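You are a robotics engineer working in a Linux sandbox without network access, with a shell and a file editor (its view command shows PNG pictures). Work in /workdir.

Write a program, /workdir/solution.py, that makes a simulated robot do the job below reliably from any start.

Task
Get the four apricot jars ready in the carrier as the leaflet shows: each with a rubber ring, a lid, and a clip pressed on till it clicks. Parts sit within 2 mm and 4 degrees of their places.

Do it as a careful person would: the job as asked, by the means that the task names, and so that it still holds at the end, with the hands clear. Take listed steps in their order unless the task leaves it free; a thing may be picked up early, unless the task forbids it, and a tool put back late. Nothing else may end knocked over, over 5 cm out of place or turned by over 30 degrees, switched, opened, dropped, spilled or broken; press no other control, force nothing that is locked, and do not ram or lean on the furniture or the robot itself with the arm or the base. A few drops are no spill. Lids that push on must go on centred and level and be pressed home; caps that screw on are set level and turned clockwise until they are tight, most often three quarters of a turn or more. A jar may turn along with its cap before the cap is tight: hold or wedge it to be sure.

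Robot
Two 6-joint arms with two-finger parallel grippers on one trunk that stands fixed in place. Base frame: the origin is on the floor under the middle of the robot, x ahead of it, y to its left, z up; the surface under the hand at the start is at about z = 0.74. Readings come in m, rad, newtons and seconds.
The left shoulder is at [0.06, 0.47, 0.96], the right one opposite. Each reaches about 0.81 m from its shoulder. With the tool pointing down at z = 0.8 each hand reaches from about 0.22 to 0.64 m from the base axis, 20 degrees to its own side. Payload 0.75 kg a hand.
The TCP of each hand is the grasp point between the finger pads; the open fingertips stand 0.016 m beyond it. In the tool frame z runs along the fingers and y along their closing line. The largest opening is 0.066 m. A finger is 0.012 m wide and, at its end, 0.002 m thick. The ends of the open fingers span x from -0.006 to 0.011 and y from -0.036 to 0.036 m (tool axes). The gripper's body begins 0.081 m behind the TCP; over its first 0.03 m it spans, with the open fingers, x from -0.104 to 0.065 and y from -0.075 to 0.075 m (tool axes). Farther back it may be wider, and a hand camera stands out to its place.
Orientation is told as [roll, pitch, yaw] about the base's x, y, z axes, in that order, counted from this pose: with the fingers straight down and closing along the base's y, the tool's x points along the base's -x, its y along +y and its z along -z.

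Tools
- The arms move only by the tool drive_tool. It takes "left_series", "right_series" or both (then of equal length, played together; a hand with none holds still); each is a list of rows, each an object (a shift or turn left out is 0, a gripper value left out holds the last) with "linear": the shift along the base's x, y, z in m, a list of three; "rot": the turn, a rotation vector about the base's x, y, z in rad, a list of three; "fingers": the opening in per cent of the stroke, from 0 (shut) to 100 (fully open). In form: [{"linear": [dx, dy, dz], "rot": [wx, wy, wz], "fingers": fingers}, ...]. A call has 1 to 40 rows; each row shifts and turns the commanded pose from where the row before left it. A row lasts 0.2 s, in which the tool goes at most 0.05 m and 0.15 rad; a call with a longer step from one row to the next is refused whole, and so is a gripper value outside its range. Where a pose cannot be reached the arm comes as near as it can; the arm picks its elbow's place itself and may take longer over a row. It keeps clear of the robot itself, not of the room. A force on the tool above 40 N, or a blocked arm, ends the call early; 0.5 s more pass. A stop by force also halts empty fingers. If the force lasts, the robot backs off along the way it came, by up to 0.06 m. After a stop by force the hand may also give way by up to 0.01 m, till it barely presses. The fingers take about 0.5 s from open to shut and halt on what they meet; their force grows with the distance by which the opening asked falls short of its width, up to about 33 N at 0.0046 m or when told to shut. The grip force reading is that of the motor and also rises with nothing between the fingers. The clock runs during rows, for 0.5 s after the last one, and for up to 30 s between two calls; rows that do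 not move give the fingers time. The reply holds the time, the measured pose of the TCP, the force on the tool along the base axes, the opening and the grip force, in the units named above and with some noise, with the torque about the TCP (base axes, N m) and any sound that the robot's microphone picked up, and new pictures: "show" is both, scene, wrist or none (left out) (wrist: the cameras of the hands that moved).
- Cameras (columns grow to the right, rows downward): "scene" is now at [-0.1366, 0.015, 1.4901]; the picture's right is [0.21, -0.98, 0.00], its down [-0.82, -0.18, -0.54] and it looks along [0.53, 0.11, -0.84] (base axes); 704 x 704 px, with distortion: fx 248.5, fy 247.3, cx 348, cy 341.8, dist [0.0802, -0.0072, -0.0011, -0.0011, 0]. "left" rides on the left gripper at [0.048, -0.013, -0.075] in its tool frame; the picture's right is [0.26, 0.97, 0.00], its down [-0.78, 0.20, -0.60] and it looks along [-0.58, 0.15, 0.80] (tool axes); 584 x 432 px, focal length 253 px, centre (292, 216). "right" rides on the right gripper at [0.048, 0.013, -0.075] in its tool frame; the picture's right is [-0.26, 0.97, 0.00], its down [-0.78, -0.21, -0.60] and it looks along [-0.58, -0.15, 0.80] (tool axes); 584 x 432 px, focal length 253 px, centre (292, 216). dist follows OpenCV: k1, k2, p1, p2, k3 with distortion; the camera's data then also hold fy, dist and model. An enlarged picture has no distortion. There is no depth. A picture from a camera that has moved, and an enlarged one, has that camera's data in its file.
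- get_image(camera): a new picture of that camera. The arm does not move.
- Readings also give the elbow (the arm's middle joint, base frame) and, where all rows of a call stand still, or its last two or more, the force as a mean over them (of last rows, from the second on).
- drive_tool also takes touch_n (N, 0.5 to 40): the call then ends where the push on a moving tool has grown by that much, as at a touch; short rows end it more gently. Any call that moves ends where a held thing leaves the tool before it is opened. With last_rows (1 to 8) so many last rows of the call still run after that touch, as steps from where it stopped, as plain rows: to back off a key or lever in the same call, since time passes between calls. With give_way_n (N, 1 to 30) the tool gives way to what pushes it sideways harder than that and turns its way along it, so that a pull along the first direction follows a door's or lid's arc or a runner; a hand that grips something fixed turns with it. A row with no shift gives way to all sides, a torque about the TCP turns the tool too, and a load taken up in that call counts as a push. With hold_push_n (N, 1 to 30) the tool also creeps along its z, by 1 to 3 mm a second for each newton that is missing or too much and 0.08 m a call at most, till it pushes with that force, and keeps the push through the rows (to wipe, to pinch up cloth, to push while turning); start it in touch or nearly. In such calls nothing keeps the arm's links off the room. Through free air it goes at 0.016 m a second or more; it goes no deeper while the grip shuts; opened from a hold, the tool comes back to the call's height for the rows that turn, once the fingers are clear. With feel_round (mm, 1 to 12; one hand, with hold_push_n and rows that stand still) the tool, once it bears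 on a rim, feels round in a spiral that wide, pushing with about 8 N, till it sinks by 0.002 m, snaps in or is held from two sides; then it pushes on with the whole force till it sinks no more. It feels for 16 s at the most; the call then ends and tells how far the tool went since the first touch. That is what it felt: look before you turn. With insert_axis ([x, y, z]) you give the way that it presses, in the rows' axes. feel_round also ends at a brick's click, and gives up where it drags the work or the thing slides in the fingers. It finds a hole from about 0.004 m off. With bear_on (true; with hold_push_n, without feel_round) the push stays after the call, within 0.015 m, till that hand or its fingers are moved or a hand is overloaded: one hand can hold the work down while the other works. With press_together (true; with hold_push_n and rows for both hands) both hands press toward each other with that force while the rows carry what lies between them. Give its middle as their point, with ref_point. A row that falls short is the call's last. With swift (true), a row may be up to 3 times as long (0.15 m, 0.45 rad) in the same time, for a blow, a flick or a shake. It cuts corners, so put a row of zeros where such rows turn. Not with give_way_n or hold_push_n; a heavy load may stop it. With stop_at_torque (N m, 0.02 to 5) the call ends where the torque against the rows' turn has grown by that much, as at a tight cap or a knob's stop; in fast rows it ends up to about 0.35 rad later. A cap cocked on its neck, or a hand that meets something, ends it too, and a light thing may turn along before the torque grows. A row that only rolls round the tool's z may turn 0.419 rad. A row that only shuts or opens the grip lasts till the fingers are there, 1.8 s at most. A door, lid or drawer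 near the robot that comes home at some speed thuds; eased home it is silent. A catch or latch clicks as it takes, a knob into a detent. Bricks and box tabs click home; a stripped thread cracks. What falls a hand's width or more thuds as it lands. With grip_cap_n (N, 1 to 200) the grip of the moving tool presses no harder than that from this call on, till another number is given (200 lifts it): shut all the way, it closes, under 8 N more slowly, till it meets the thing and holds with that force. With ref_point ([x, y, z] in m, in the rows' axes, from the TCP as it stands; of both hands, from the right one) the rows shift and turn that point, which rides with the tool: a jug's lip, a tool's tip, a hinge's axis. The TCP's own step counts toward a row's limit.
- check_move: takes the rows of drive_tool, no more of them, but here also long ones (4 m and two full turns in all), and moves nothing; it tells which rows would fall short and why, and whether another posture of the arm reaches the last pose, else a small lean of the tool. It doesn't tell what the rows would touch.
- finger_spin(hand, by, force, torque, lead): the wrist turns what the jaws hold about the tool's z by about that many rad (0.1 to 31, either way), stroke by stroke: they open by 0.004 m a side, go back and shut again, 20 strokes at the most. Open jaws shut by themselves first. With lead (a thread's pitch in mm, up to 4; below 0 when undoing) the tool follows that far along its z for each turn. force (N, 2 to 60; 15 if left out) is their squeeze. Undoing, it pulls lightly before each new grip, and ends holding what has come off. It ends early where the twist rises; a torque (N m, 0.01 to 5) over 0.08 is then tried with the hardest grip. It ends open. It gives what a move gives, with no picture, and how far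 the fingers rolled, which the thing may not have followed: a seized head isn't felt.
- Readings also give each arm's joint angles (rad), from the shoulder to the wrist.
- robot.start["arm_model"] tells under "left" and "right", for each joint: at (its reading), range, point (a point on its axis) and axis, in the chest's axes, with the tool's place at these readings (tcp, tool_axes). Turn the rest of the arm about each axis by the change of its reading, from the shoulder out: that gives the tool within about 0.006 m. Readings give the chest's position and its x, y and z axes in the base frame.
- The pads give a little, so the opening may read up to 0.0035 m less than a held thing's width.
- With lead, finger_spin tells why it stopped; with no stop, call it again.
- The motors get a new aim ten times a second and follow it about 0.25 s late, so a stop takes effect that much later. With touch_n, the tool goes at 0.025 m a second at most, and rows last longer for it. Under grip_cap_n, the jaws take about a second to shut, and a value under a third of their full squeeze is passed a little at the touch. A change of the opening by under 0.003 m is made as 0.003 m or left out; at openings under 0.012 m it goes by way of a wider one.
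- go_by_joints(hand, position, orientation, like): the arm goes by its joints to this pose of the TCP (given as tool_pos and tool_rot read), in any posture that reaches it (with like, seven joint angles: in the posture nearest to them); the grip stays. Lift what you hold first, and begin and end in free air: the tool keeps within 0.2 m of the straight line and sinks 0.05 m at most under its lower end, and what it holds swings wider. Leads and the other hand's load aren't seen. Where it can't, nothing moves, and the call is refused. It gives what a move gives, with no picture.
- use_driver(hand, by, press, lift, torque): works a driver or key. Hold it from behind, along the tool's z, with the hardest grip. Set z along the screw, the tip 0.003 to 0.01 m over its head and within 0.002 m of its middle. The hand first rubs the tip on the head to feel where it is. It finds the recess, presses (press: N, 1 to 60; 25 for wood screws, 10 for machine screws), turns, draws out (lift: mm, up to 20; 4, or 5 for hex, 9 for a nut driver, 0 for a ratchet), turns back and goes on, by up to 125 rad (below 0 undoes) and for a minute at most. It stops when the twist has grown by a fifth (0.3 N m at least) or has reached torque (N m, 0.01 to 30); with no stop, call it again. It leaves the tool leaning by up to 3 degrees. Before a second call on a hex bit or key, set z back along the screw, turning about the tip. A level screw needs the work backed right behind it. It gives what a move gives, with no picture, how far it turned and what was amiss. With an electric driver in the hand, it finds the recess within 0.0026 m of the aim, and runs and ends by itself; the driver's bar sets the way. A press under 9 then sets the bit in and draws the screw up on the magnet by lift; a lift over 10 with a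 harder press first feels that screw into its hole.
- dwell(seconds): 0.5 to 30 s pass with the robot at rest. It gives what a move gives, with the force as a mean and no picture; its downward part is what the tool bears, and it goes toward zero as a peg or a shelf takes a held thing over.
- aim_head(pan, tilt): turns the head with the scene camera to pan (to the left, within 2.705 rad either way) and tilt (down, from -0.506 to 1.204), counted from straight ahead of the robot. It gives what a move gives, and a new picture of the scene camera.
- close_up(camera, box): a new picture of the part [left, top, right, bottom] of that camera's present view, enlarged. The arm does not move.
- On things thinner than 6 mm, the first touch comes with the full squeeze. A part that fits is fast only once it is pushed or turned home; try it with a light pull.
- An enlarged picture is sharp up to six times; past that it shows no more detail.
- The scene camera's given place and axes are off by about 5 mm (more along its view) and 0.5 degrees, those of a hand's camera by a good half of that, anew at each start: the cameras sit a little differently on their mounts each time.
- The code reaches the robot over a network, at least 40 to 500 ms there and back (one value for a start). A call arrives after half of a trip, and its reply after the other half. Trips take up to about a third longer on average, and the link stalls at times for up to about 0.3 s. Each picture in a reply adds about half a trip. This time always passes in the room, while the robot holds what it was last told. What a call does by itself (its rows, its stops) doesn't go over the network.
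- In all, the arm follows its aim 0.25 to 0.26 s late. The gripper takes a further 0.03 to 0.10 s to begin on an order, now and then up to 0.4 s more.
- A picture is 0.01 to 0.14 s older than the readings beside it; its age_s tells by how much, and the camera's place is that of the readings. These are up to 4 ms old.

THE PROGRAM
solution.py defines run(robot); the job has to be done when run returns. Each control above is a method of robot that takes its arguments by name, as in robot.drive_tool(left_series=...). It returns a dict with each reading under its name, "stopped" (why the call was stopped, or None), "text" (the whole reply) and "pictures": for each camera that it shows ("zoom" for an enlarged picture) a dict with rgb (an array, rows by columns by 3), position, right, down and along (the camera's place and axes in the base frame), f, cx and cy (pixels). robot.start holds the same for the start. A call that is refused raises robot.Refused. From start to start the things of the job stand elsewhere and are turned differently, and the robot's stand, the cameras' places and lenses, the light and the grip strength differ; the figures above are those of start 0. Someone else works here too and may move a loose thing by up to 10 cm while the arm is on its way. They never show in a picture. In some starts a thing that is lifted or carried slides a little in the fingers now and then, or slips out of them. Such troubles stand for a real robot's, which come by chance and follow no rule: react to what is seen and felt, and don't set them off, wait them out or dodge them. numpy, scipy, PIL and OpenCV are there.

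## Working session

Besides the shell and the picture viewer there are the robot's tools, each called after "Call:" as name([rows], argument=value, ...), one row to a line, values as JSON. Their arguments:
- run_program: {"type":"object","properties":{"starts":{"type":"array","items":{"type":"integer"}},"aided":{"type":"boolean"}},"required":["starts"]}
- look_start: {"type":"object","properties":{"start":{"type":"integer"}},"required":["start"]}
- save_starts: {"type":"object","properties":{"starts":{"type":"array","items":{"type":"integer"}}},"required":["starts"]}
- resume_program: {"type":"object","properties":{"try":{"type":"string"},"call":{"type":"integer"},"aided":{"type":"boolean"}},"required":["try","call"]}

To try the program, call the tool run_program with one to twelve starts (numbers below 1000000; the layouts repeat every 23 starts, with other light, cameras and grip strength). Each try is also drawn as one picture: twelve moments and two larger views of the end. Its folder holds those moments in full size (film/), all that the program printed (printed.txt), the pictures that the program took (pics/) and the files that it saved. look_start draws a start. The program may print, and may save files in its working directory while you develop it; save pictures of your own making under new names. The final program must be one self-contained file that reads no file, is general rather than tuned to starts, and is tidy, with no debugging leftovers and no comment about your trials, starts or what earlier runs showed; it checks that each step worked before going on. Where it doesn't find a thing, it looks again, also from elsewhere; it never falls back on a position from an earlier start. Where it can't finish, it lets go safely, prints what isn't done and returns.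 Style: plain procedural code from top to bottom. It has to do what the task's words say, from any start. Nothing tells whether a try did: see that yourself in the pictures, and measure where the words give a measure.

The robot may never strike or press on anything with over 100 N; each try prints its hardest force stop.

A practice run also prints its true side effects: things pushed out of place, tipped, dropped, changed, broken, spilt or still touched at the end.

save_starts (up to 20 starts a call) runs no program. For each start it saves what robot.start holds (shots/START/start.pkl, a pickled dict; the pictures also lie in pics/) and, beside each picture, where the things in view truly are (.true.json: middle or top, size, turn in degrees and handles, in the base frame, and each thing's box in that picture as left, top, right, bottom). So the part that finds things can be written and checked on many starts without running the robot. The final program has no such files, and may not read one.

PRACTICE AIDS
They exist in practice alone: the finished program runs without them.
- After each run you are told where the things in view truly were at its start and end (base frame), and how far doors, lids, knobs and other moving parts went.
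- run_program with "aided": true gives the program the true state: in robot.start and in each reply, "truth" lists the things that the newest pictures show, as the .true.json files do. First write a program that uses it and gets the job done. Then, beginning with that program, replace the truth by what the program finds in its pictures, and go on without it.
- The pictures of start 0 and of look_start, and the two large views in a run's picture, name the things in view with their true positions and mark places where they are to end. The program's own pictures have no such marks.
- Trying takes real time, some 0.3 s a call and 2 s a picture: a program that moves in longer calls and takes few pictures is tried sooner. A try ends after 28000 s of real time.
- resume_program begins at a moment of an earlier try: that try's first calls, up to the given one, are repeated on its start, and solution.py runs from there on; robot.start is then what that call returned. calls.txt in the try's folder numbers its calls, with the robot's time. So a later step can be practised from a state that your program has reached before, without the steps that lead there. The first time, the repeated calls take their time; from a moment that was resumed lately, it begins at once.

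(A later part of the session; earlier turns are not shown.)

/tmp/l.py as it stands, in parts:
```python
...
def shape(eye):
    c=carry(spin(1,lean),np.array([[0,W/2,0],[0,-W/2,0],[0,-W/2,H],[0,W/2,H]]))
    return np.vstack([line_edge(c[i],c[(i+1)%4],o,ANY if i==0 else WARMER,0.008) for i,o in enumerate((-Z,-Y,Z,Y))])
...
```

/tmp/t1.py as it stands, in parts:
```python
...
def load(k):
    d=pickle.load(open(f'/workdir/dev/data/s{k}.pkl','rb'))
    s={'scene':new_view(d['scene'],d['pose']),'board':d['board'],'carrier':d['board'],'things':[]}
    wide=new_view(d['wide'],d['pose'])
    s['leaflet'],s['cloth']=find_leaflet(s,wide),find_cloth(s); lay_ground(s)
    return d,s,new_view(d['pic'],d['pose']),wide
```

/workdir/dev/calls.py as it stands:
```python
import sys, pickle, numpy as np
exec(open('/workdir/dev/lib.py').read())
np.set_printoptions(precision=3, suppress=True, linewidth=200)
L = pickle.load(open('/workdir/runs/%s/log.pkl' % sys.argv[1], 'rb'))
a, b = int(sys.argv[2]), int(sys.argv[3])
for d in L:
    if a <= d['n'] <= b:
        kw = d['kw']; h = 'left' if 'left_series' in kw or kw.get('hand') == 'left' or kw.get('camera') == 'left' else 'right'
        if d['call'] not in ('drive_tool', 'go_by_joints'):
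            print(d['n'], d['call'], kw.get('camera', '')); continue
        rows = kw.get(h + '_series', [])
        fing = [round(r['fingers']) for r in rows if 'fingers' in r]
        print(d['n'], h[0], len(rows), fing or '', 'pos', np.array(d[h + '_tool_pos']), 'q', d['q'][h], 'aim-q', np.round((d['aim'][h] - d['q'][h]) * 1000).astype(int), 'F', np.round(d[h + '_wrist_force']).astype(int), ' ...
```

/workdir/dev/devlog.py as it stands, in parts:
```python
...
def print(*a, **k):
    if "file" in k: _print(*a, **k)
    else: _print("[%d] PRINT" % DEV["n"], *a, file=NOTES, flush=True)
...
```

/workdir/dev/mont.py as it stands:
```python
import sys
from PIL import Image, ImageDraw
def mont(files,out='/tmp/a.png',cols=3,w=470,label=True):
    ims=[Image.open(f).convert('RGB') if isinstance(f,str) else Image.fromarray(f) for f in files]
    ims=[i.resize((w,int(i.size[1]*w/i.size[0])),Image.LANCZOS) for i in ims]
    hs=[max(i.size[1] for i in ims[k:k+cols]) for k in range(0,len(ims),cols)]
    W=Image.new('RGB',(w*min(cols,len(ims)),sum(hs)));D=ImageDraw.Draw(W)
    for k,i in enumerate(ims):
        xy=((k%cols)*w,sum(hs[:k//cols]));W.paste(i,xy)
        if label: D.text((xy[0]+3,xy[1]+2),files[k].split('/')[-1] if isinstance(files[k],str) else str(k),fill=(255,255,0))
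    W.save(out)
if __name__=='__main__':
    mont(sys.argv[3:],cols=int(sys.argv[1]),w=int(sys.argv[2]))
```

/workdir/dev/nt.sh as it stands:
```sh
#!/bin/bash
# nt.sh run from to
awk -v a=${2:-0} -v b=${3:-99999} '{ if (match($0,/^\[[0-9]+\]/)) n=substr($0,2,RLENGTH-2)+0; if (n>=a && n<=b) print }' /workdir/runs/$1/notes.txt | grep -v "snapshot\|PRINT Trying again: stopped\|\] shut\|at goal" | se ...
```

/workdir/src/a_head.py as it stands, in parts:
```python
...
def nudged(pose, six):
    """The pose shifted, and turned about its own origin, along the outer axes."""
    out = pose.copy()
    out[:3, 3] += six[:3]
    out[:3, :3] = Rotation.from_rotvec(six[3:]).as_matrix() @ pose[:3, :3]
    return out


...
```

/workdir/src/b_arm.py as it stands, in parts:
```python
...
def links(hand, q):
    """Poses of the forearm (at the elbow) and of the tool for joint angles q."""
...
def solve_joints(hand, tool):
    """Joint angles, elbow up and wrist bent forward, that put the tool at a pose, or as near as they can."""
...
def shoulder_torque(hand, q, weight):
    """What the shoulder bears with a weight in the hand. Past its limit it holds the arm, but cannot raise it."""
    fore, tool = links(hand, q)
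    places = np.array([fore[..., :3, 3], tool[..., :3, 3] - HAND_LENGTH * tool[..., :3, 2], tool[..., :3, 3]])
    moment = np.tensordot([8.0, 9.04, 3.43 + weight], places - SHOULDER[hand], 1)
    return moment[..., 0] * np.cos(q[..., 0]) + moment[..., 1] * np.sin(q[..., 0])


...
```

```bash
cd /workdir; cat dev/lib.py; cat > /tmp/b1.py <<'E'
exec(open('/workdir/dev/lib.py').read())
import pickle
np.set_printoptions(precision=3, suppress=True, linewidth=200)
L = pickle.load(open('/workdir/runs/036_start43/log.pkl','rb'))
for n in (280,281,308,309,336,337,360,361,389,390,419,420,446,447,473,474,475):
    d=[d for d in L if d['n']==n][0]; p=[d for d in L if d['n']==n-1][0]
    rows=d['kw'].get('left_series',[])
    if not rows: continue
    lin=np.cumsum([r.get('linear',[0,0,0]) for r in rows],0)
    print(n,'torque before %.2f after %.2f'%(shoulder_torque('left',p['q']['left'],2.8),shoulder_torque('left',d['q']['left'],2.8)), d['stopped'] and d['stopped'][:18], 'moved', np.round((np.array(d['left_tool_pos'])-p['left_tool_pos'])*1000))
    print('    ',' '.join(str(np.round(l*1000).astype(int)) for l in lin[:9]))
E
python3 /tmp/b1.py
```

```text
import glob, pickle, json, sys, os
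exec("".join(open(f).read() for f in sorted(glob.glob('/workdir/src/[a-z]_*.py'))))
np.set_printoptions(precision=4, suppress=True, linewidth=170)
def note(*a,quiet=False): pass
where=vs=shot=mm=lambda *a:''
from PIL import Image
sys.path.insert(0,'/workdir/dev')
from mont import mont
def loadpic(f):
    c=json.load(open(f.replace('.png','.json')))
    c['rgb']=np.array(Image.open(f).convert('RGB'))
    return c
def runpics(run):
    L=pickle.load(open(run+'/log.pkl','rb')); F=[f for f in sorted(glob.glob(run+'/pics/*.png'),key=lambda f:int(os.path.basename(f).split('_')[0])) if not os.path.basename(f).startswith('000')]
    N=[d['n'] for d in L for _ in range(d['npics'])]
    return dict(zip(N,F[len(F)-len(N):]))
def shots(run):
    P=runpics(run); S=pickle.load(open(run+'/shots.pkl','rb'))
    for sh in S: sh['file']=P[sh['n']]; sh['run']=run
    return S
def view_of(sh,hidden=True):
    w=new_view(loadpic(sh['file']),sh['cam']); w['tool']=sh['tool']
    if hidden: w['hidden']=np.unpackbits(sh['hidden'])[:w['hidden'].size].reshape(w['hidden'].shape)
    return w
def draw(view,items,scale=1,box=None,label=None,step=1):
    im=np.ascontiguousarray(view['image'].clip(0,255).astype(np.uint8))
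    im[view['hidden']>0]=im[view['hidden']>0]//2+np.array([0,0,80],np.uint8)
    o=np.zeros(2)
    if box is not None:
        b=np.round(box).astype(int); pad=cv2.copyMakeBorder(im,2000,2000,2000,2000,cv2.BORDER_CONSTANT); im=np.ascontiguousarray(pad[b[1]+2000:b[3]+2000,b[0]+2000:b[2]+2000]); o=b[:2]
    im=cv2.resize(im,None,fx=scale,fy=scale,interpolation=cv2.INTER_CUBIC)
    for shape,pose in items:
        e=outline_in(view,shape,pose); at,n=trace(view,e,pose)
        idx,nn,off,_=match_edges(view,e,pose,1.5); ok=np.zeros(len(e),bool); ok[idx]=np.abs(off)<0.9
        for p,g in zip(at[::step].clip(-999,9999),ok[::step]): cv2.circle(im,tuple(np.round(((p-o)*scale-0.5)*4).astype(int)),4,(0,255,0) if g else (255,0,255),-1,cv2.LINE_AA,2)
    if label: cv2.putText(im,str(label),(3,12),0,0.4,(255,255,0),1,cv2.LINE_AA)
    return im
def sheet(ims,cols,path='/tmp/a.png'):
    h=max(i.shape[0] for i in ims); w=max(i.shape[1] for i in ims); rows=-(-len(ims)//cols); out=np.zeros((rows*h,cols*w,3),np.uint8)
    for k,i in enumerate(ims): out[k//cols*h:k//cols*h+i.shape[0],k%cols*w:k%cols*w+i.shape[1]]=i
    Image.fromarray(out).save(path)
280 torque before 11.32 after 11.28 None moved [ 0.  0. 22.]
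     [ 3 -1 10] [ 5 -2 21] [ 4 -1 33] [ 3 -1 45] [ 3 -1 45] [ 1 -1 31]
281 torque before 11.28 after 11.05 stopped in row 7 ( moved [-29.  -4. -19.]
     [1 2 9] [-11   9  37] [-11   7  28] [-12   6  38] [-31 -22  46] [-52 -48  55] [-73 -72  64] [-96 -96  74] [-119 -118   85]
308 torque before 11.19 after 11.17 None moved [ 1. -1. 23.]
     [ 3 -1 10] [ 5 -2 19] [ 4 -2 31] [ 4 -1 43] [ 4 -1 43] [ 1 -1 31]
309 torque before 11.17 after 10.89 stopped in row 4 ( moved [-25.  13. -19.]
     [1 1 8] [-10   7  37] [-23  15  65] [-22  13  58] [-23  11  49] [-42 -22  56] [-63 -54  62] [-86 -84  69] [-111 -113   75]
336 torque before 11.06 after 11.04 None moved [ 1.  0. 16.]
     [ 3 -1 10] [ 5 -3 20] [ 5 -2 30] [ 5 -2 39] [ 5 -2 39] [ 3 -1 26]
337 torque before 11.04 after 10.62 stopped in row 5 ( moved [-26.  17.  -2.]
     [ 0 -1  7] [-11   6  37] [-23  13  65] [-21  14  57] [-21  12  69] [-41 -21  77] [-63 -52  84] [-87 -82  91] [-114 -110   99]
360 torque before 11.36 after 11.32 None moved [-0.  0. 22.]
     [ 3 -1 10] [ 5 -2 20] [ 4 -2 33] [ 3 -2 45] [ 3 -2 45] [ 1 -1 31]
361 torque before 11.32 after 11.10 stopped in row 6 ( moved [-18.   8. -19.]
     [1 2 8] [-11   9  37] [-11   7  28] [-12   6  37] [-24  -7  34] [-35 -18  32] [-46 -29  31] [-56 -40  31] [-66 -50  32]
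389 torque before 11.20 after 11.18 None moved [ 1. -0. 17.]
     [ 2 -1 11] [ 4 -2 22] [ 4 -2 31] [ 3 -2 40] [ 3 -2 40] [ 1 -1 26]
390 torque before 11.18 after 10.86 stopped in row 4 ( moved [-24.  14. -17.]
     [1 1 9] [-10   8  39] [-22  15  67] [-22  13  58] [-22  11  71] [-42 -22  78] [-64 -54  84] [-88 -85  91] [-114 -113   98]
419 torque before 11.34 after 11.34 None moved [ 1. -1. 22.]
     [ 3 -1 10] [ 5 -1 19] [ 5 -1 31] [ 4 -1 43] [ 4 -1 43] [ 1 -1 30]
420 torque before 11.34 after 11.07 stopped in row 4 ( moved [-22.  13. -20.]
     [2 1 8] [-9  7 37] [-22  14  65] [-22  12  57] [-22  11  69] [-42 -22  76] [-65 -54  83] [-89 -84  89] [-116 -112   96]
446 torque before 11.33 after 11.32 None moved [ 1. -1. 16.]
     [ 3 -1 11] [ 5 -2 22] [ 5 -2 31] [ 4 -2 40] [ 4 -2 40] [ 2 -1 26]
447 torque before 11.32 after 11.04 stopped in row 4 ( moved [-21.  12. -15.]
     [2 1 9] [-9  8 38] [-22  15  66] [-22  13  57] [-22  11  70] [-43 -21  78] [-67 -52  85] [-92 -81  92] [-119 -109  100]
473 torque before 11.40 after 11.07 None moved [-36.  19.   4.]
     [ 3 -1 10] [ 5 -2 21] [ 2  0 22] [-1  1 23] [-4  3 24] [-6  4 13] [-7  5  1] [-10   6   2] [-13   8   2]
474 torque before 11.07 after 11.05 None moved [-0. -0. 20.]
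     [ 1 -3 10] [ 0 -4 23] [-1 -4 35] [-1 -4 35] [-2 -1 22]
475 torque before 11.05 after 10.44 None moved [-102. -124.  118.]
     [-1  0  6] [-12   6  35] [-24  14  63] [-22  15  56] [-22  12  67] [-24   8  69] [-26   4  70] [-28  -1  71] [-30  -5  72]
```

```bash
cd /workdir; cat > /tmp/b2.py <<'E'
exec(open('/workdir/dev/lib.py').read())
import pickle
np.set_printoptions(precision=3, suppress=True, linewidth=200)
for st in (23,24,25,32,35,42,43,44):
  L = pickle.load(open('/workdir/runs/036_start%d/log.pkl'%st,'rb'))
  for p,d in zip(L,L[1:]):
    if d['call']!='drive_tool': continue
    h='left' if 'left_series' in d['kw'] else 'right'
    rows=d['kw'][h+'_series']
    lin=np.cumsum([r.get('linear',[0,0,0]) for r in rows],0)
    w=2.8*(d['load'][h]=='jar')
    t=shoulder_torque(h,p['q'][h],w)
    fast=np.diff(np.r_[0,lin[:5,2]]).max()>0.02
    if d['stopped'] or (t>10.6 and fast):
        print(st,d['n'],h[0],d['load'][h],'tq %.2f->%.2f'%(t,shoulder_torque(h,d['q'][h],w)), d['stopped'] and d['stopped'][:18], 'dz', np.round(lin[:6,2]*1000).astype(int))
E
python3 /tmp/b2.py
```

```text
23 197 l jar tq 10.82->11.24 None dz [  8  49  87 124 117 110]
24 144 l jar tq 10.87->11.07 None dz [ 9 39 69 99 88 96]
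24 203 l jar tq 10.95->8.68 None dz [16 46 32 41 39 37]
25 89 l jar tq 9.86->8.70 stopped in row 8 ( dz [  4  45  84 120 115 110]
25 140 l jar tq 10.73->10.99 None dz [ 7 37 66 94 88 79]
25 199 l jar tq 10.95->10.56 stopped in row 5 ( dz [ 11  53  92 130 165 158]
25 827 r clip tq 7.23->9.47 stopped in row 30  dz [ 6 37 67 96 88 83]
32 122 l jar tq 10.61->10.86 None dz [ 7 36 28 40 42 44]
32 184 l jar tq 10.95->8.78 None dz [ 8 37 29 38 50 61]
35 122 l jar tq 10.94->10.62 None dz [11 41 71 59 67 66]
42 177 l jar tq 11.27->10.82 stopped in row 6 ( dz [ 7 36 27 36 37 39]
42 181 l jar tq 10.81->11.27 None dz [ 7 35 28 20 21 29]
42 203 l jar tq 11.04->6.33 None dz [14 44 30 40 37 35]
43 146 l jar tq 10.76->10.38 None dz [  7  43  79 113 147 179]
43 281 l jar tq 11.28->11.05 stopped in row 7 ( dz [ 9 37 28 38 46 55]
43 285 l jar tq 11.06->11.13 None dz [ 8 37 28 38 36 37]
43 309 l jar tq 11.17->10.89 stopped in row 4 ( dz [ 8 37 65 58 49 56]
43 313 l jar tq 10.88->10.89 None dz [ 6 35 27 19 18 17]
43 337 l jar tq 11.04->10.62 stopped in row 5 ( dz [ 7 37 65 57 69 77]
43 341 l jar tq 10.62->10.89 None dz [ 5 35 63 56 49 45]
43 361 l jar tq 11.32->11.10 stopped in row 6 ( dz [ 8 37 28 37 34 32]
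43 365 l jar tq 11.08->11.01 None dz [ 8 37 28 37 36 38]
43 390 l jar tq 11.18->10.86 stopped in row 4 ( dz [ 9 39 67 58 71 78]
43 394 l jar tq 10.80->11.21 None dz [ 9 38 29 20 17 14]
43 420 l jar tq 11.34->11.07 stopped in row 4 ( dz [ 8 37 65 57 69 76]
43 424 l jar tq 11.05->11.28 None dz [ 7 36 28 20 19 27]
43 447 l jar tq 11.32->11.04 stopped in row 4 ( dz [ 9 38 66 57 70 78]
43 451 l jar tq 11.00->11.30 None dz [ 8 37 28 19 16 26]
43 475 l jar tq 11.05->10.44 None dz [ 6 35 63 56 67 69]
44 144 l jar tq 10.74->10.30 None dz [ 6 36 64 57 64 61]
44 199 l jar tq 11.21->9.75 None dz [ 9 38 29 38 37 37]
```

```bash
cd /workdir; python3 dev/calls.py 036_start25 87 91;  python3 dev/calls.py 036_start25 824 829; W=170 bash dev/nt.sh 036_start25 780 860;  cat > /tmp/b3.py <<'E'
exec(open('/workdir/dev/lib.py').read())
import pickle
np.set_printoptions(precision=3, suppress=True, linewidth=200)
for st,n in ((25,89),(25,827)):
    L = pickle.load(open('/workdir/runs/036_start%d/log.pkl'%st,'rb'))
    d=[d for d in L if d['n']==n][0]; p=[d for d in L if d['n']==n-1][0]
    h='left' if 'left_series' in d['kw'] else 'right'
    T=links(h,p['aim'][h])[1]
    for k,r in enumerate(d['kw'][h+'_series']):
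        T=nudged(T,np.r_[r['linear'],r['rot']]); q=solve_joints(h,T)
        if n==89 and k<10 or n==827 and 24<k<33: print(k+1,T[:3,3],q,'%.2f'%shoulder_torque(h,q,2.8*(n==89)))
E
python3 /tmp/b3.py
```

```text
87 l 2 [0] pos [0.529 0.352 0.817] q [-0.516  0.892  1.194  0.703  1.52   0.878] aim-q [  1 -22  -3   5  -2  -4] F [-1  1  1] op 57.3  
88 l 5  pos [0.529 0.352 0.838] q [-0.517  0.862  1.18   0.705  1.561  0.909] aim-q [  1   9  11   3 -42 -35] F [ 6 -4 -6] op 57.3  
89 l 40  pos [0.486 0.353 0.948] q [-0.546  0.535  1.356  0.656  1.648  0.841] aim-q [  31  288 -172   58  -88   64] F [-1  1 -1] op 0.0 STOP thud
90 l 0  pos [0.486 0.353 0.949] q [-0.546  0.535  1.356  0.66   1.648  0.841] aim-q [ 0  0  0 -4  0  0] F [ 4 -2 -2] op 0.0  
91 l 2 [0] pos [0.486 0.353 0.949] q [-0.546  0.534  1.356  0.66   1.648  0.841] aim-q [  1 -27  -5   7   1  -3] F [ 4 -3  0] op 0.0  
824 r 7  pos [ 0.39  -0.087  0.762] q [ 1.094  0.71   1.831 -1.473  0.632 -0.888] aim-q [  0 -24   6  -8   4   8] F [ 0  0 -1] op 66.0  
825 r 2 [0] pos [ 0.39  -0.087  0.762] q [ 1.095  0.71   1.83  -1.473  0.635 -0.887] aim-q [ -1 -25   9 -12   1  10] F [1 3 0] op 61.2  
826 r 5  pos [ 0.391 -0.089  0.783] q [ 1.093  0.653  1.841 -1.398  0.644 -0.979] aim-q [  1  32  -2 -87  -8 102] F [ 0  1 -1] op 61.2  
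827 r 30  pos [0.32  0.147 0.785] q [ 1.063  0.991  1.098  0.867  0.503 -1.192] aim-q [   31  -371   753 -2278   142   226] F [1 2 2] op 0.0 STOP thud
828 r 0  pos [0.318 0.146 0.783] q [ 1.063  0.991  1.103  0.869  0.504 -1.194] aim-q [ 0  0 -5 -2 -1  2] F [ 3  6 -4] op 0.0  
829 r 2 [0] pos [0.318 0.146 0.783] q [ 1.063  0.991  1.103  0.869  0.504 -1.194] aim-q [  0 -35  -1  -7  -2  11] F [ 4  6 -3] op 0.0  
[786] see clip 0.72 moved (-1.8 -1.5 -1.1) err (0.4 -0.0 -1.2) tilt 90/90 
[786] PLAN clip 2 @-216,-73,-4 t90 left 8 0 tilt 45 cost 1.1 seat
[789] hover clip 0.76/0.76 moved (0.0 -0.0 0.3) err (0.4 -0.1 -0.9) tilt 90/90 
[798] hold clip 0.51 (-0.8 0.2 0.1 0.7 5.5 -2.4) err (0.5 0.1 -1.0) tilt 0/0 
[798] base lid 0.55 18 (-1.5 0.6 0.0) err (-1.5 0.9 0.2) tilt 0/0 
[803] press 2 (-0.3 -0.8 -1.9) F [-4.  4.  5.] open 61.2
[806] TEXT heard: snap
[806] press 11 (-0.8 -0.8 -3.4) F [-4.  5. 15.] open 61.2
[814] SEAT clip 2 0.74 (-0.3 -0.4) tw -0.1 jar (-0.7 0.9) TRUE (-0.0 1.0 0.1) tilt 0 yaw 90 jar (-0.0 1.0 0.0)
[816] see clip 0.77 moved (-0.1 0.0 -0.1) err ? 
[816] PLAN clip 3 @-140,-166,6 t180 right 20 0 tilt 45 cost 5.0 @-216,68,-3 t90
[819] hover clip 0.79/0.79 moved (-0.1 -0.0 -0.2) err ? 
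[827] STOPPED stopped in row 30 (right hand): the held thing left the tool
[827] TEXT heard: thud
[828] PRINT Setback: stopped in row 30 (right hand): the held thing left the tool
[833] found clip @-232,-28,-4 t90 0.75
[835] see clip 0.70 moved (-0.4 -0.3 -0.4) err ? 
[835] PLAN clip 3 @-232,-29,-4 t90 left 8 0 tilt 45 cost 1.1 seat
[838] hover clip 0.76/0.76 moved (-0.0 -0.3 0.2) err ? 
[846] hold clip 0.55 (-0.6 0.4 0.4 6.0 -2.9 1.1) err ? 
[846] base lid 0.61 20 (-1.4 0.4 0.0) err (-0.8 0.8 0.2) tilt 0/0 
[854] press 2 (-0.7 -0.1 -2.0) F [-1.  2.  6.] open 61.2
[857] TEXT heard: snap
[857] press 11 (-0.5 -0.1 -3.5) F [-1.  2. 14.] open 61.2
1 [0.533 0.35  0.831] [-0.519  0.864  1.19   0.707  1.524  0.877] 9.88
2 [0.519 0.353 0.872] [-0.527  0.749  1.265  0.704  1.562  0.897] 9.51
3 [0.501 0.358 0.911] [-0.536  0.634  1.337  0.701  1.601  0.916] 9.06
4 [0.481 0.364 0.948] [-0.545  0.519  1.409  0.697  1.641  0.937] 8.54
5 [0.483 0.364 0.943] [-0.542  0.534  1.402  0.699  1.639  0.935] 8.61
6 [0.485 0.362 0.938] [-0.545  0.549  1.395  0.697  1.636  0.934] 8.67
7 [0.487 0.353 0.93 ] [-0.547  0.554  1.389  0.659  1.598  0.83 ] 8.73
8 [0.489 0.344 0.922] [-0.549  0.558  1.384  0.621  1.56   0.725] 8.78
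9 [0.491 0.334 0.915] [-0.552  0.562  1.379  0.583  1.522  0.621] 8.84
10 [0.493 0.323 0.908] [-0.554  0.567  1.374  0.545  1.484  0.517] 8.90
26 [0.32  0.151 0.846] [ 1.061  0.89   1.086  0.771  0.583 -1.072] 9.40
27 [0.319 0.15  0.806] [ 1.062  0.959  1.094  0.856  0.527 -1.172] 9.46
28 [0.319 0.146 0.765] [ 1.062  1.027  1.104  0.941  0.47  -1.271] 9.48
29 [0.319 0.146 0.765] [ 1.062  1.027  1.104  0.941  0.47  -1.271] 9.48
30 [0.323 0.149 0.779] [ 1.06   1.007  1.102  0.941  0.472 -1.272] 9.48
```

```bash
cd /workdir; W=170 bash dev/nt.sh 036_start42 225 275; python3 dev/calls.py 036_start42 240 256
```

```text
[232] hold jar 0.42 (8.7 -3.6 9.0 71.9 95.1 -92.0) err (2.7 -6.0 -12.2) tilt 9/1 
[235] hold jar 0.40 (-2.2 1.3 2.5 -7.7 -44.3 2.5) err (2.6 -9.3 -10.1) tilt 3/8 
[253] NOT LANDED (-0.7 -1.4 0.5) F [ 0. -3. -3.] open 57.2
[253] PRINT Setback: the jar does not go into its place
[265] board moved (0.0 0.0 0.0 0.0 0.0 0.0) carrier (0.1 0.9 0.0 0.0 -0.0 -0.0)
[265] gone jar @-215,167,20 t89 0.3344373043334981
[265] found jar @-222,163,19 t90 0.74
[267] see jar 0.72 moved (0.2 0.1 -0.6) err (0.1 1.2 -1.3) tilt 90/90 
[267] PLAN jar 3 @-222,163,19 t90 left 40 5 tilt 47 cost 1.7 seat
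[270] hover jar 0.48/0.49 moved (0.0 0.7 -0.0) err (0.1 1.9 -1.3) tilt 90/90 
240 l 4  pos [0.489 0.181 0.822] q [-0.278  0.76   1.525 -1.112  1.107  2.258] aim-q [  5 -39  -4  -5  10 -12] F [ 0 -1 -3] op 57.2  
241 l 7  pos [0.489 0.181 0.821] q [-0.278  0.761  1.526 -1.112  1.107  2.26 ] aim-q [  5 -24  -5 -10   4   0] F [ 0 -1 -3] op 57.2  
242 l 7  pos [0.489 0.181 0.821] q [-0.279  0.761  1.524 -1.107  1.108  2.255] aim-q [  8 -23  -3 -14   3   5] F [-3 -2 -2] op 57.2  
243 l 7  pos [0.489 0.181 0.82 ] q [-0.278  0.764  1.524 -1.108  1.108  2.257] aim-q [  9 -25  -3 -11   2   2] F [ 2 -4 -4] op 57.2  
244 l 7  pos [0.489 0.181 0.819] q [-0.278  0.766  1.522 -1.108  1.108  2.26 ] aim-q [ 11 -26  -1 -11   1   1] F [ 2 -3 -4] op 57.2  
245 l 7  pos [0.489 0.181 0.819] q [-0.278  0.765  1.523 -1.108  1.107  2.258] aim-q [ 13 -26  -1 -10   1   3] F [ 0 -4 -2] op 57.2  
246 l 7  pos [0.489 0.181 0.819] q [-0.278  0.765  1.524 -1.107  1.105  2.257] aim-q [ 15 -26   0 -11   2   4] F [ 0 -2 -3] op 57.2  
247 l 7  pos [0.489 0.182 0.819] q [-0.277  0.763  1.526 -1.108  1.105  2.258] aim-q [ 15 -25  -1 -10   2   3] F [ 1 -3 -4] op 57.2  
248 l 7  pos [0.489 0.182 0.819] q [-0.277  0.763  1.525 -1.107  1.105  2.255] aim-q [ 17 -25   0 -11   2   6] F [-1 -3 -3] op 57.2  
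249 l 7  pos [0.489 0.182 0.819] q [-0.276  0.763  1.525 -1.107  1.105  2.255] aim-q [ 18 -25   0 -11   2   7] F [ 2 -3 -2] op 57.2  
250 l 7  pos [0.489 0.182 0.82 ] q [-0.276  0.763  1.525 -1.107  1.107  2.258] aim-q [ 19 -25   1 -11   0   5] F [ 4 -4 -3] op 57.2  
251 l 7  pos [0.489 0.183 0.82 ] q [-0.275  0.763  1.525 -1.108  1.109  2.265] aim-q [ 19 -26   1 -10  -2  -1] F [ 1 -4 -2] op 57.2  
252 l 7  pos [0.489 0.183 0.819] q [-0.275  0.763  1.527 -1.112  1.107  2.262] aim-q [ 20 -25  -1  -6  -1   2] F [ 1 -4 -4] op 57.2  
253 l 7  pos [0.489 0.183 0.82 ] q [-0.274  0.763  1.527 -1.11   1.107  2.26 ] aim-q [ 20 -25   0  -7  -2   2] F [ 0 -3 -3] op 57.2  
254 l 2 [0] pos [0.489 0.183 0.82 ] q [-0.274  0.763  1.527 -1.11   1.107  2.26 ] aim-q [ 21 -25   0  -6  -2   1] F [ 0 -3 -3] op 56.8  
255 l 6  pos [0.491 0.195 0.857] q [-0.251  0.671  1.552 -1.077  1.14   2.187] aim-q [ -3  67 -26 -39 -35  74] F [ 3 -2 -5] op 56.8  
256 l 24  pos [0.323 0.279 0.826] q [-0.925  0.415  1.989  0.543  1.181  1.031] aim-q [  671   223  -438 -1632   -43  1157] F [ 0  1 -3] op 56.8  
```

```bash
cd /workdir; W=170 bash dev/nt.sh 036_start42 570 720
```

```text
[571] see lid 0.75 moved (3.0 0.7 0.4) err (0.4 0.6 0.6) tilt 0/0 
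[571] PLAN lid 1 @43,45,105 t0 left 2 6 tilt 15 cost 1.2 seat
[574] hover lid 0.90/0.92 moved (0.8 0.7 2.8) err (1.2 1.3 3.3) tilt 0/0 
[583] hold lid 0.73 (0.7 -0.6 0.5 -60.1 -13.6 -16.1) err (1.1 0.8 1.1) tilt 4/0 
[583] base jar 0.50 4 (3.2 0.8 -0.0) err (4.3 1.0 -0.0) tilt 0/0 
[597] landed 11 (0.6 0.7 1.9)
[603] see lid 0.55 moved (0.2 -2.0 5.9) err (0.3 4.2 2.1) tilt 2/9 
[603] inspect lid (1.9 5.9) 1.8 TRUE (-1.0 -6.0 3.8) tilt 9 yaw -51
[603] PRINT Setback: the lid does not sit right
[607] SEAT ring 1 0.30 (0.3 -0.1) tw 0.0 jar (-1.0 -0.3) TRUE (-1.0 0.0 0.4) tilt 0 yaw -129 jar (-1.0 -1.0 0.0)
[609] see ring 0.27 moved (0.1 -0.3 -0.0) err (0.5 -0.3 -0.4) tilt 0/0 
[609] PRINT Setback: the ring is not where it was put
[613] SEAT jar 1 0.45 (-1.0 -0.3) tw 0.0 jar (-1.0 -0.3) TRUE (-1.0 -1.0 0.0) tilt 0 yaw -95 jar (-1.0 -1.0 0.0)
[615] see jar 0.36 moved (23.5 -14.4 -25.1) err (23.7 -13.2 -25.1) tilt 103/0 
[615] PRINT Setback: the jar is not where it was put
[621] see lid 0.90 moved (0.4 0.3 -0.6) err (1.2 0.8 -0.4) tilt 0/0 
[621] PLAN lid 0 @43,-45,104 t0 left 6 15 tilt 30 cost 1.3 seat
[624] hover lid 0.87/0.88 moved (-0.4 -0.1 0.1) err (0.8 0.7 -0.3) tilt 0/0 
[635] hold lid 0.80 (0.4 -0.5 0.3 -2.0 -0.8 1.2) err (0.1 0.2 -0.9) tilt 0/0 
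[635] base jar 0.48 39 (-0.8 -0.2 -0.0) err (0.1 -0.1 -0.0) tilt 0/0 
[645] see lid 0.86 moved (-0.6 0.1 -0.1) err (0.4 0.2 0.1) tilt 0/0 
[645] inspect lid (0.6 0.1) 0.0 TRUE (-2.0 0.0 -0.2) tilt 0 yaw 72
[705] PRINT Setback: no jar is found
[716] recentre 3 (-1.5 0.1 0.0) twist 0.0
```

```bash
cd /workdir; cat dev/show.py; W=170 bash dev/nt.sh 036_start42 195 236; python3 dev/show.py 42:232 42:235 42:583 42:603
```

```text
# show.py run:n run:n ...   draws the measured outlines on the shots
exec(open('/workdir/dev/lib.py').read())
ims=[]; cache={}
for a in sys.argv[1:]:
    run,n=a.split(':'); run=glob.glob('/workdir/runs/'+run)[0] if '_' in run else sorted(glob.glob('/workdir/runs/*_start'+run))[-1]
    S=cache.setdefault(run,None) or shots(run); cache[run]=S
    sel=[sh for sh in S if sh['n']==int(n)]
    v=view_of(sel[0])
    ims.append(draw(v,[(potted_jar_shape if sh['kind']=='base jar' else KINDS[sh['kind'].split()[-1]]['shape'],sh['pose']) for sh in sel],float(os.environ.get('S',0.7)),label=a))
sheet(ims,int(os.environ.get('C',3)))
[195] hover jar 0.70/0.71 moved (-0.1 0.5 0.6) err (1.4 0.2 -0.9) tilt 90/90 
[201] hauled 6 (5.1 7.4 9.8 9.8 9.8 9.8) (0.2 -0.0 -1.4 3.3 -1.5 -2.2) F [ 0. -0. -4.] open 56.8
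[205] hold jar 0.41 (0.4 0.2 0.5 1.1 31.6 1.1) err (0.5 -1.0 -1.7) tilt 92/90 
[219] see jar 0.71 moved (-0.5 1.7 -1.2) err (0.8 -0.7 -1.4) tilt 90/90 
[219] PLAN jar 3 @-215,167,19 t90 left 57 18 tilt 38 cost 1.2 seat
[222] hover jar 0.62/0.63 moved (-0.2 -0.1 0.4) err (0.6 -0.8 -1.1) tilt 89/90 
[232] hold jar 0.42 (8.7 -3.6 9.0 71.9 95.1 -92.0) err (2.7 -6.0 -12.2) tilt 9/1 
[235] hold jar 0.40 (-2.2 1.3 2.5 -7.7 -44.3 2.5) err (2.6 -9.3 -10.1) tilt 3/8 
```

View /tmp/a.png

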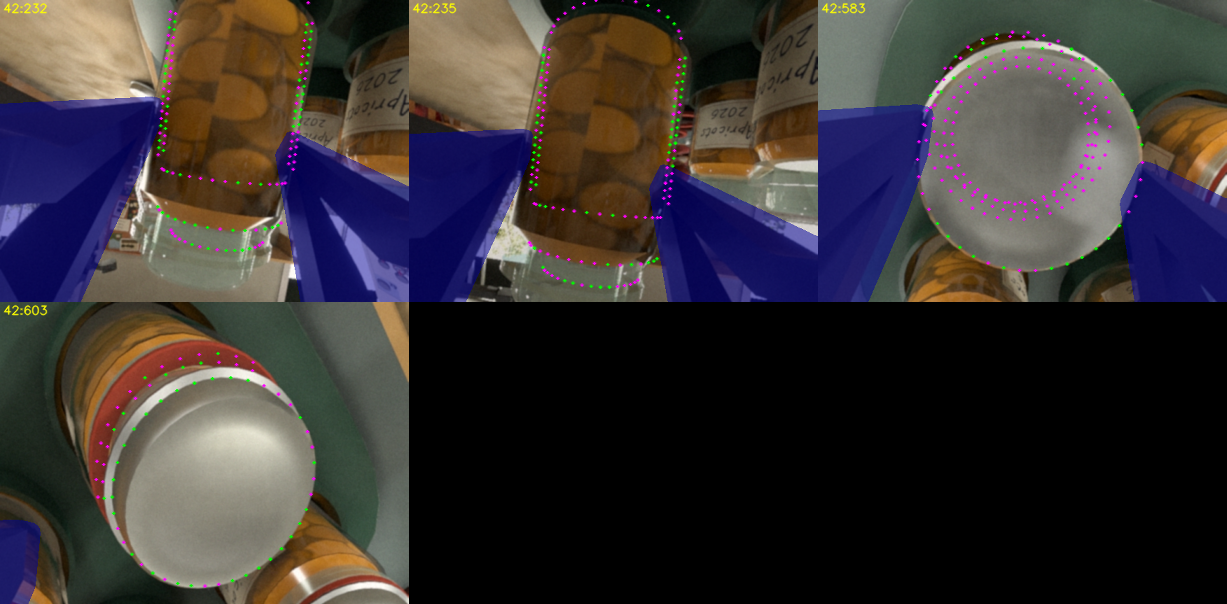

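```bash
cd /workdir; cat dev/t10.py; echo ------; cat /tmp/a9.py; ls /tmp/*.pkl; nproc; free -g
```

```text
exec(open('/workdir/dev/lib.py').read())
import re
TC={"jar": 0.049, "ring": 0, "lid": 0.0052, "clip": -0.0066}; NAMES = {"jar": "apricot", "ring": "ring", "lid": "lid", "clip": "clip"}
def terr(sh,pose):
    p=inv(sh['board'])@pose; c=carry(p,TC[sh['kind']]*Z)[0]
    T=[t for t in sh['truth'] if NAMES[sh['kind']] in t['name']]
    if not T or sh['origin'] is None: return np.full(4,np.nan)
    t=min(T,key=lambda t:np.linalg.norm(np.array(t['centre'])-sh['origin']-c)); e=c-(np.array(t['centre'])-sh['origin'])
    return np.r_[e*1000,np.degrees(np.arccos(np.clip(p[2,2],-1,1)))-t['tilt']] if np.linalg.norm(e)<0.02 else np.full(4,np.nan)
def holds(pattern):
    for run in sorted(glob.glob('/workdir/runs/'+pattern)):
        S={(sh['n'],sh['kind']):sh for sh in shots(run)}; prev=-99
        for line in open(run+'/notes.txt'):
            m=re.match(r'\[(\d+)\] hold (\w+) \S+ \(([^)]*)\)',line)
            if m:
                n=int(m[1]); sh=S[n,m[2]]; g=np.array(m[3].split(),float)/1000
                if n-prev>5: yield run.split('/')[-1],sh,sh['tool']@nudged(inv(sh['tool'])@sh['pose'],-g)
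                prev=n
------
exec(open('/workdir/dev/t10.py').read())
def kept(view,kind,pose,turn,fs,ft,pivoted):
    model=KINDS[kind]; centre=carry(pose,model['centre'])[0]
    pivot=carry(view['tool'],PAD)[0] if pivoted else centre
    local=carry(inv(pose),pivot)[0]; view=cropped(view,centre,model['size']+0.01)
    shape=lambda eye:model['shape'](eye+local)-np.r_[local,np.zeros(8)]
    prior=pose@shift(*local); cell=max(2,round(0.0012*pixels_per_metre(view,centre)))
    f=search_pose(view,shape,prior,pivot,np.array([0.0012]*3+[turn]*3),sorted({cell,(cell+1)//2,2,1})[::-1])
    return fit_pose([view],shape,f,np.array([fs]*3+[ft]*3),(4,3,2,2,1.5,1.5),prior)[0]@shift(*-local)
R=[]
for run,sh,prior in list(holds('036*'))+list(holds('031*')):
    if sh['kind'] not in sys.argv[1:]: continue
    v=view_of(sh); k=sh['kind']
    P=[prior,sh['pose'],refined(v,k,prior,0.8,0.01),kept(v,k,prior,0.01,0.001,0.002,0),kept(v,k,prior,0.02,0.00015,0.004,1),kept(v,k,prior,0.02,0.0003,0.004,1),kept(v,k,prior,0.03,0.0001,0.008,1)]
    R.append((k,run,sh['n'],np.array([np.r_[terr(sh,p),merit(v,k,p)] for p in P])))
pickle.dump(R,open('/tmp/w/holds_%s.pkl'%sys.argv[1],'wb'))
for kind in sys.argv[1:]:
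    r=np.array([x[3] for x in R if x[0]==kind]); print(kind,len(r))
    for i,name in enumerate('prior current tight A B C D'.split()):
        e=r[:,i]; f=lambda a:np.nanpercentile(a,[50,90,97,100]).round(1)
        print('  %-8s xy'%name,f(np.hypot(e[:,0],e[:,1])),'z',f(abs(e[:,2])),'tilt',f(abs(e[:,3])),'merit',np.percentile(e[:,4],[0,10,50]).round(2),'loss',np.percentile(r[:,1,4]-e[:,4],[50,90,100]).round(2))
2
               total        used        free      shared  buff/cache   available
Mem:               3           0           3           0           0           3
Swap:              0           0           0ls: cannot access '/tmp/*.pkl': No such file or directory
```

```bash
cd /workdir; ls /tmp/w/*.pkl; cat > /tmp/b4.py <<'E'
import pickle,glob,numpy as np
np.set_printoptions(precision=2,suppress=True,linewidth=220)
R=[]
for f in glob.glob('/tmp/w/holds_*.pkl'): R+=pickle.load(open(f,'rb'))
seen=set()
for k,run,n,a in sorted(R,key=lambda r:r[:3]):
    if (k,run,n) in seen: continue
    seen.add((k,run,n))
    bad=lambda e: np.hypot(e[0],e[1])>1.8 or abs(e[2])>2.6 or abs(e[3])>3.5
    if any(bad(a[i]) for i in range(3)): print(k,run[2:].replace('_start',':'),n,' | '.join('%s %.1f %.1f t%.0f m%.2f'%('*' if bad(a[i]) else ' ',np.hypot(*a[i,:2]),*a[i,2:]) for i in range(3)))
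import collections; print(collections.Counter(k for k,_,_ in seen))
E
python3 /tmp/b4.py
```

```text
/tmp/w/H.pkl
/tmp/w/R.pkl
/tmp/w/holds_lid.pkl
/tmp/w/holds_ring.pkl
/tmp/w/stacks.pkl
clip 1:8 994 * 2.1 -1.2 t0 m0.24 |   1.4 -1.0 t1 m0.58 |   1.4 -0.9 t1 m0.58
clip 1:9 1042 * 2.6 -1.8 t-1 m0.11 |   1.0 -1.7 t-1 m0.56 |   0.9 -1.7 t-1 m0.56
clip 1:9 1348   0.3 -1.8 t-2 m0.29 | * 2.8 -0.6 t-1 m0.52 | * 1.9 -0.6 t-0 m0.60
clip 1:9 1419 * 2.8 -0.6 t0 m0.23 | * 2.6 -0.7 t0 m0.51 | * 2.6 -0.5 t0 m0.53
clip 1:9 1447 * 2.3 0.5 t1 m0.35 | * 2.1 -1.0 t1 m0.64 | * 2.1 -1.0 t1 m0.63
clip 6:23 709 * 0.2 -3.1 t-4 m0.27 |   0.3 -0.9 t-0 m0.67 |   0.8 -1.9 t-2 m0.44
clip 6:42 1109 * 1.9 -0.9 t-0 m0.43 | * 2.1 -0.9 t-0 m0.50 |   1.4 -0.7 t-0 m0.52
clip 6:43 1596 * 1.3 7.0 t-0 m0.14 |   0.6 -1.2 t0 m0.58 | * 1.7 2.6 t0 m0.40
jar 1:16 175   1.3 -0.2 t0 m0.31 | * 2.1 -0.8 t4 m0.39 |   0.6 -0.6 t1 m0.44
jar 1:20 202   0.7 -0.4 t0 m0.31 | * 0.2 -4.0 t1 m0.57 |   0.1 -0.7 t0 m0.60
jar 1:8 256 * 2.5 1.4 t0 m0.26 |   0.9 -0.2 t1 m0.54 |   0.5 -0.5 t1 m0.53
jar 1:9 86 * 2.1 -0.7 t-0 m0.29 |   1.4 0.8 t1 m0.43 |   0.4 -0.3 t-0 m0.59
jar 1:9 420 * 1.6 -2.8 t11 m0.22 |   1.5 -1.1 t0 m0.52 | * 2.7 -3.4 t10 m0.36
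jar 1:9 446 * 2.9 -1.3 t0 m0.34 | * 2.5 -0.6 t0 m0.65 | * 2.5 -0.6 t0 m0.65
jar 6:23 199 * 1.2 3.5 t1 m0.34 |   0.7 -0.8 t0 m0.55 |   0.9 -0.9 t0 m0.55
jar 6:25 142 * 1.1 4.9 t0 m0.25 |   0.1 -0.3 t0 m0.63 |   0.1 -0.3 t0 m0.62
jar 6:42 232   0.7 0.7 t-1 m0.23 | * 6.6 -12.2 t8 m0.42 |   0.1 -0.7 t-0 m0.44
jar 6:42 278 * 2.1 -1.3 t-1 m0.33 | * 1.9 -0.3 t-0 m0.49 |   1.4 -0.2 t-0 m0.52
jar 6:44 169   0.2 -1.2 t0 m0.26 | * 3.1 0.1 t0 m0.47 | * 3.1 0.2 t0 m0.48
lid 1:8 587 * 1.9 -0.0 t0 m0.38 | * 2.1 -0.5 t0 m0.71 |   1.6 -0.4 t0 m0.68
lid 1:9 720 * 1.2 -0.0 t-6 m0.37 |   1.4 -1.1 t1 m0.78 | * 1.5 -1.4 t-5 m0.47
lid 1:9 834 * 1.4 4.4 t-1 m0.14 | * 1.9 -1.2 t-0 m0.77 | * 1.9 -1.1 t-0 m0.78
lid 1:9 862   1.3 -1.0 t0 m0.29 | * 2.1 -0.5 t0 m0.84 | * 2.0 -0.4 t0 m0.84
lid 1:9 927   1.7 -1.6 t0 m0.16 | * 2.1 -0.4 t0 m0.79 | * 2.1 -0.2 t0 m0.85
lid 1:9 954 * 3.1 -0.5 t0 m0.23 | * 1.9 -0.4 t0 m0.76 | * 1.9 -0.4 t1 m0.76
lid 6:32 570 * 2.8 1.3 t0 m0.19 |   1.1 1.8 t0 m0.64 |   0.4 -1.1 t0 m0.65
lid 6:32 695   1.2 -0.9 t-1 m0.29 | * 1.0 -1.3 t14 m0.59 |   1.4 1.4 t-1 m0.67
lid 6:42 483 * 2.0 -0.7 t0 m0.22 |   0.3 -0.4 t0 m0.80 |   0.3 -0.4 t0 m0.80
lid 6:42 507   0.3 -0.3 t-1 m0.34 |   1.7 1.3 t3 m0.75 | * 1.9 1.7 t-0 m0.62
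lid 6:42 583   0.3 1.4 t0 m0.28 | * 1.4 1.1 t4 m0.73 |   1.5 2.2 t1 m0.77
lid 6:43 849 * 1.9 0.3 t-1 m0.41 | * 1.9 -0.9 t-0 m0.78 | * 2.0 -0.7 t-0 m0.80
ring 1:0 256 * 4.3 -1.2 t3 m0.25 |   0.4 -0.5 t-0 m0.60 | * 7.4 -2.8 t-0 m0.50
ring 1:0 286 * 2.7 -2.2 t1 m0.17 |   0.3 -1.4 t-1 m0.59 |   0.4 -1.6 t-1 m0.57
ring 1:16 279   1.5 -0.8 t0 m0.24 | * 0.6 -3.0 t-2 m0.58 |   0.1 -1.6 t-1 m0.57
ring 1:16 308   1.5 0.7 t-1 m0.20 | * 2.0 -3.9 t1 m0.58 |   0.3 -1.5 t-1 m0.49
ring 1:8 347   1.4 -0.5 t-1 m0.44 | * 2.8 0.5 t0 m0.48 |   1.5 0.1 t-0 m0.47
ring 1:8 388 * 2.1 1.6 t-0 m0.15 |   0.3 -1.0 t-0 m0.66 |   0.3 -1.0 t-0 m0.65
ring 1:9 472 * 2.2 -0.8 t-0 m0.52 | * 1.9 -1.0 t-1 m0.57 | * 1.8 -0.6 t-0 m0.55
ring 1:9 525 * 3.9 -1.9 t-6 m0.18 | * 5.3 -3.6 t11 m0.56 | * 1.8 -1.4 t-6 m0.50
ring 1:9 554   1.6 -1.3 t2 m0.17 | * 2.6 -3.1 t-2 m0.58 |   1.7 -1.3 t-0 m0.55
ring 1:9 603 * 2.0 -1.9 t3 m0.10 | * 2.1 -0.6 t0 m0.66 | * 1.9 -0.4 t0 m0.68
ring 1:9 662 * 4.2 -1.2 t0 m0.35 |   1.2 0.1 t1 m0.54 | * 1.9 -0.3 t1 m0.58
ring 6:23 290 * 2.0 -0.4 t2 m0.18 |   0.4 -0.2 t0 m0.67 |   0.5 -0.2 t0 m0.67
ring 6:23 319 * 3.2 -2.7 t2 m0.22 |   0.4 -1.1 t-0 m0.57 | * 4.1 0.5 t1 m0.56
ring 6:23 346 * 1.9 -0.8 t3 m0.16 |   0.3 -0.8 t-0 m0.61 |   0.9 0.3 t1 m0.56
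ring 6:24 292 * 2.7 -0.8 t1 m0.20 |   0.5 -1.0 t-0 m0.58 |   1.8 -0.1 t0 m0.56
ring 6:24 329   1.1 -0.7 t-0 m0.42 | * 1.0 -3.2 t-2 m0.56 |   0.9 -2.5 t-1 m0.56
ring 6:25 258   0.2 -0.4 t-0 m0.45 | * 2.2 0.4 t-0 m0.52 |   1.0 0.1 t0 m0.54
ring 6:25 382 * 2.6 -2.7 t4 m0.19 |   1.5 -0.4 t0 m0.59 | * 2.2 -0.1 t2 m0.46
ring 6:32 251 * 2.1 -1.2 t-2 m0.13 |   0.5 -0.8 t-0 m0.60 |   0.6 -0.7 t-0 m0.60
ring 6:32 277   0.5 -1.1 t3 m0.16 | * 0.4 -3.6 t-3 m0.56 |   0.3 -0.2 t2 m0.44
ring 6:32 413   0.9 -1.0 t0 m0.45 | * 2.9 -0.0 t1 m0.54 |   0.9 -1.9 t1 m0.50
ring 6:35 334   0.8 -0.7 t-0 m0.57 | * 1.1 -2.7 t-2 m0.62 |   0.9 -2.5 t-1 m0.62
ring 6:35 599 * 4.3 -2.8 t5 m0.22 |   0.5 -1.1 t1 m0.58 | * 4.7 -2.0 t3 m0.31
ring 6:42 367 * 4.0 -1.8 t5 m0.26 |   1.0 -0.5 t0 m0.66 | * 3.3 -1.3 t3 m0.41
ring 6:42 422   1.3 -0.8 t-0 m0.28 | * 1.1 -3.0 t-2 m0.53 |   1.0 -1.7 t-1 m0.52
ring 6:43 510   0.9 -0.9 t2 m0.17 | * 2.4 -4.4 t0 m0.58 |   0.7 -0.1 t2 m0.52
ring 6:43 657   1.6 -0.6 t1 m0.25 | * 2.6 -3.1 t0 m0.57 |   1.0 -1.0 t1 m0.52
ring 6:43 754   1.3 -1.9 t2 m0.21 | * 2.2 -1.6 t-1 m0.59 |   1.0 0.6 t1 m0.49
ring 6:43 782 * 2.2 -1.4 t1 m0.20 |   0.6 -1.8 t-0 m0.66 |   0.5 -1.9 t-0 m0.64
ring 6:44 281 * 2.2 -0.9 t3 m0.22 |   0.6 -2.0 t-1 m0.57 |   1.0 -0.2 t1 m0.47
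ring 6:44 336   1.0 -0.3 t-0 m0.29 | * 2.0 -5.0 t-4 m0.52 |   0.9 -2.4 t-1 m0.51
ring 6:44 364 * 2.0 -1.3 t3 m0.15 |   0.5 -0.9 t-1 m0.58 |   0.2 0.2 t1 m0.54
Counter({'lid': 79, 'jar': 73, 'clip': 68, 'ring': 56})
```

```bash
cd /workdir; cat > /tmp/b5.py <<'E'
import pickle,glob,numpy as np
np.set_printoptions(precision=2,suppress=True,linewidth=220)
R=pickle.load(open('/tmp/w/holds_ring.pkl','rb'))
r=np.array([x[3] for x in R if x[0]=='ring']); print(r.shape)
for i in range(r.shape[1]):
    e=r[:,i]; f=lambda a:np.nanpercentile(a,[50,90,97,100]).round(1)
    print(i,'xy',f(np.hypot(e[:,0],e[:,1])),'z',np.nanpercentile(e[:,2],[0,10,50,90,100]).round(1),'tilt',f(abs(e[:,3])),'merit',np.percentile(e[:,4],[0,10,50]).round(2))
E
python3 /tmp/b5.py; python3 dev/show.py 43:510 43:657 44:336 32:277 35:599 42:367
```

```text
(56, 7, 5)
0 xy [1.3 2.9 4.2 4.3] z [-2.8 -2.  -0.8 -0.3  1.6] tilt [1.  3.  5.2 5.8] merit [0.1  0.15 0.24]
1 xy [0.8 2.3 2.8 5.3] z [-5.  -3.1 -0.9 -0.1  0.5] tilt [ 0.3  1.8  3.4 11. ] merit [0.48 0.54 0.59]
2 xy [0.9 1.9 4.3 7.4] z [-2.8 -2.  -0.7  0.1  0.6] tilt [0.4 1.5 3.2 5.8] merit [0.31 0.48 0.57]
3 xy [0.9 2.9 4.3 4.7] z [-2.1 -1.4 -0.6  0.5  1.5] tilt [1.  3.  5.2 5.8] merit [0.2  0.34 0.5 ]
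4 xy [1.2 2.9 4.1 4.3] z [-2.6 -1.7 -0.9 -0.3  1.6] tilt [1.  3.  5.1 5.8] merit [0.15 0.17 0.32]
5 xy [0.9 2.8 4.  4.4] z [-2.4 -1.7 -0.9 -0.2  0.5] tilt [0.9 3.  5.  5.6] merit [0.18 0.25 0.49]
6 xy [1.1 3.  4.  4.4] z [-2.4 -1.6 -0.8 -0.1  1.6] tilt [0.7 2.7 4.6 5.4] merit [0.15 0.21 0.47]
```

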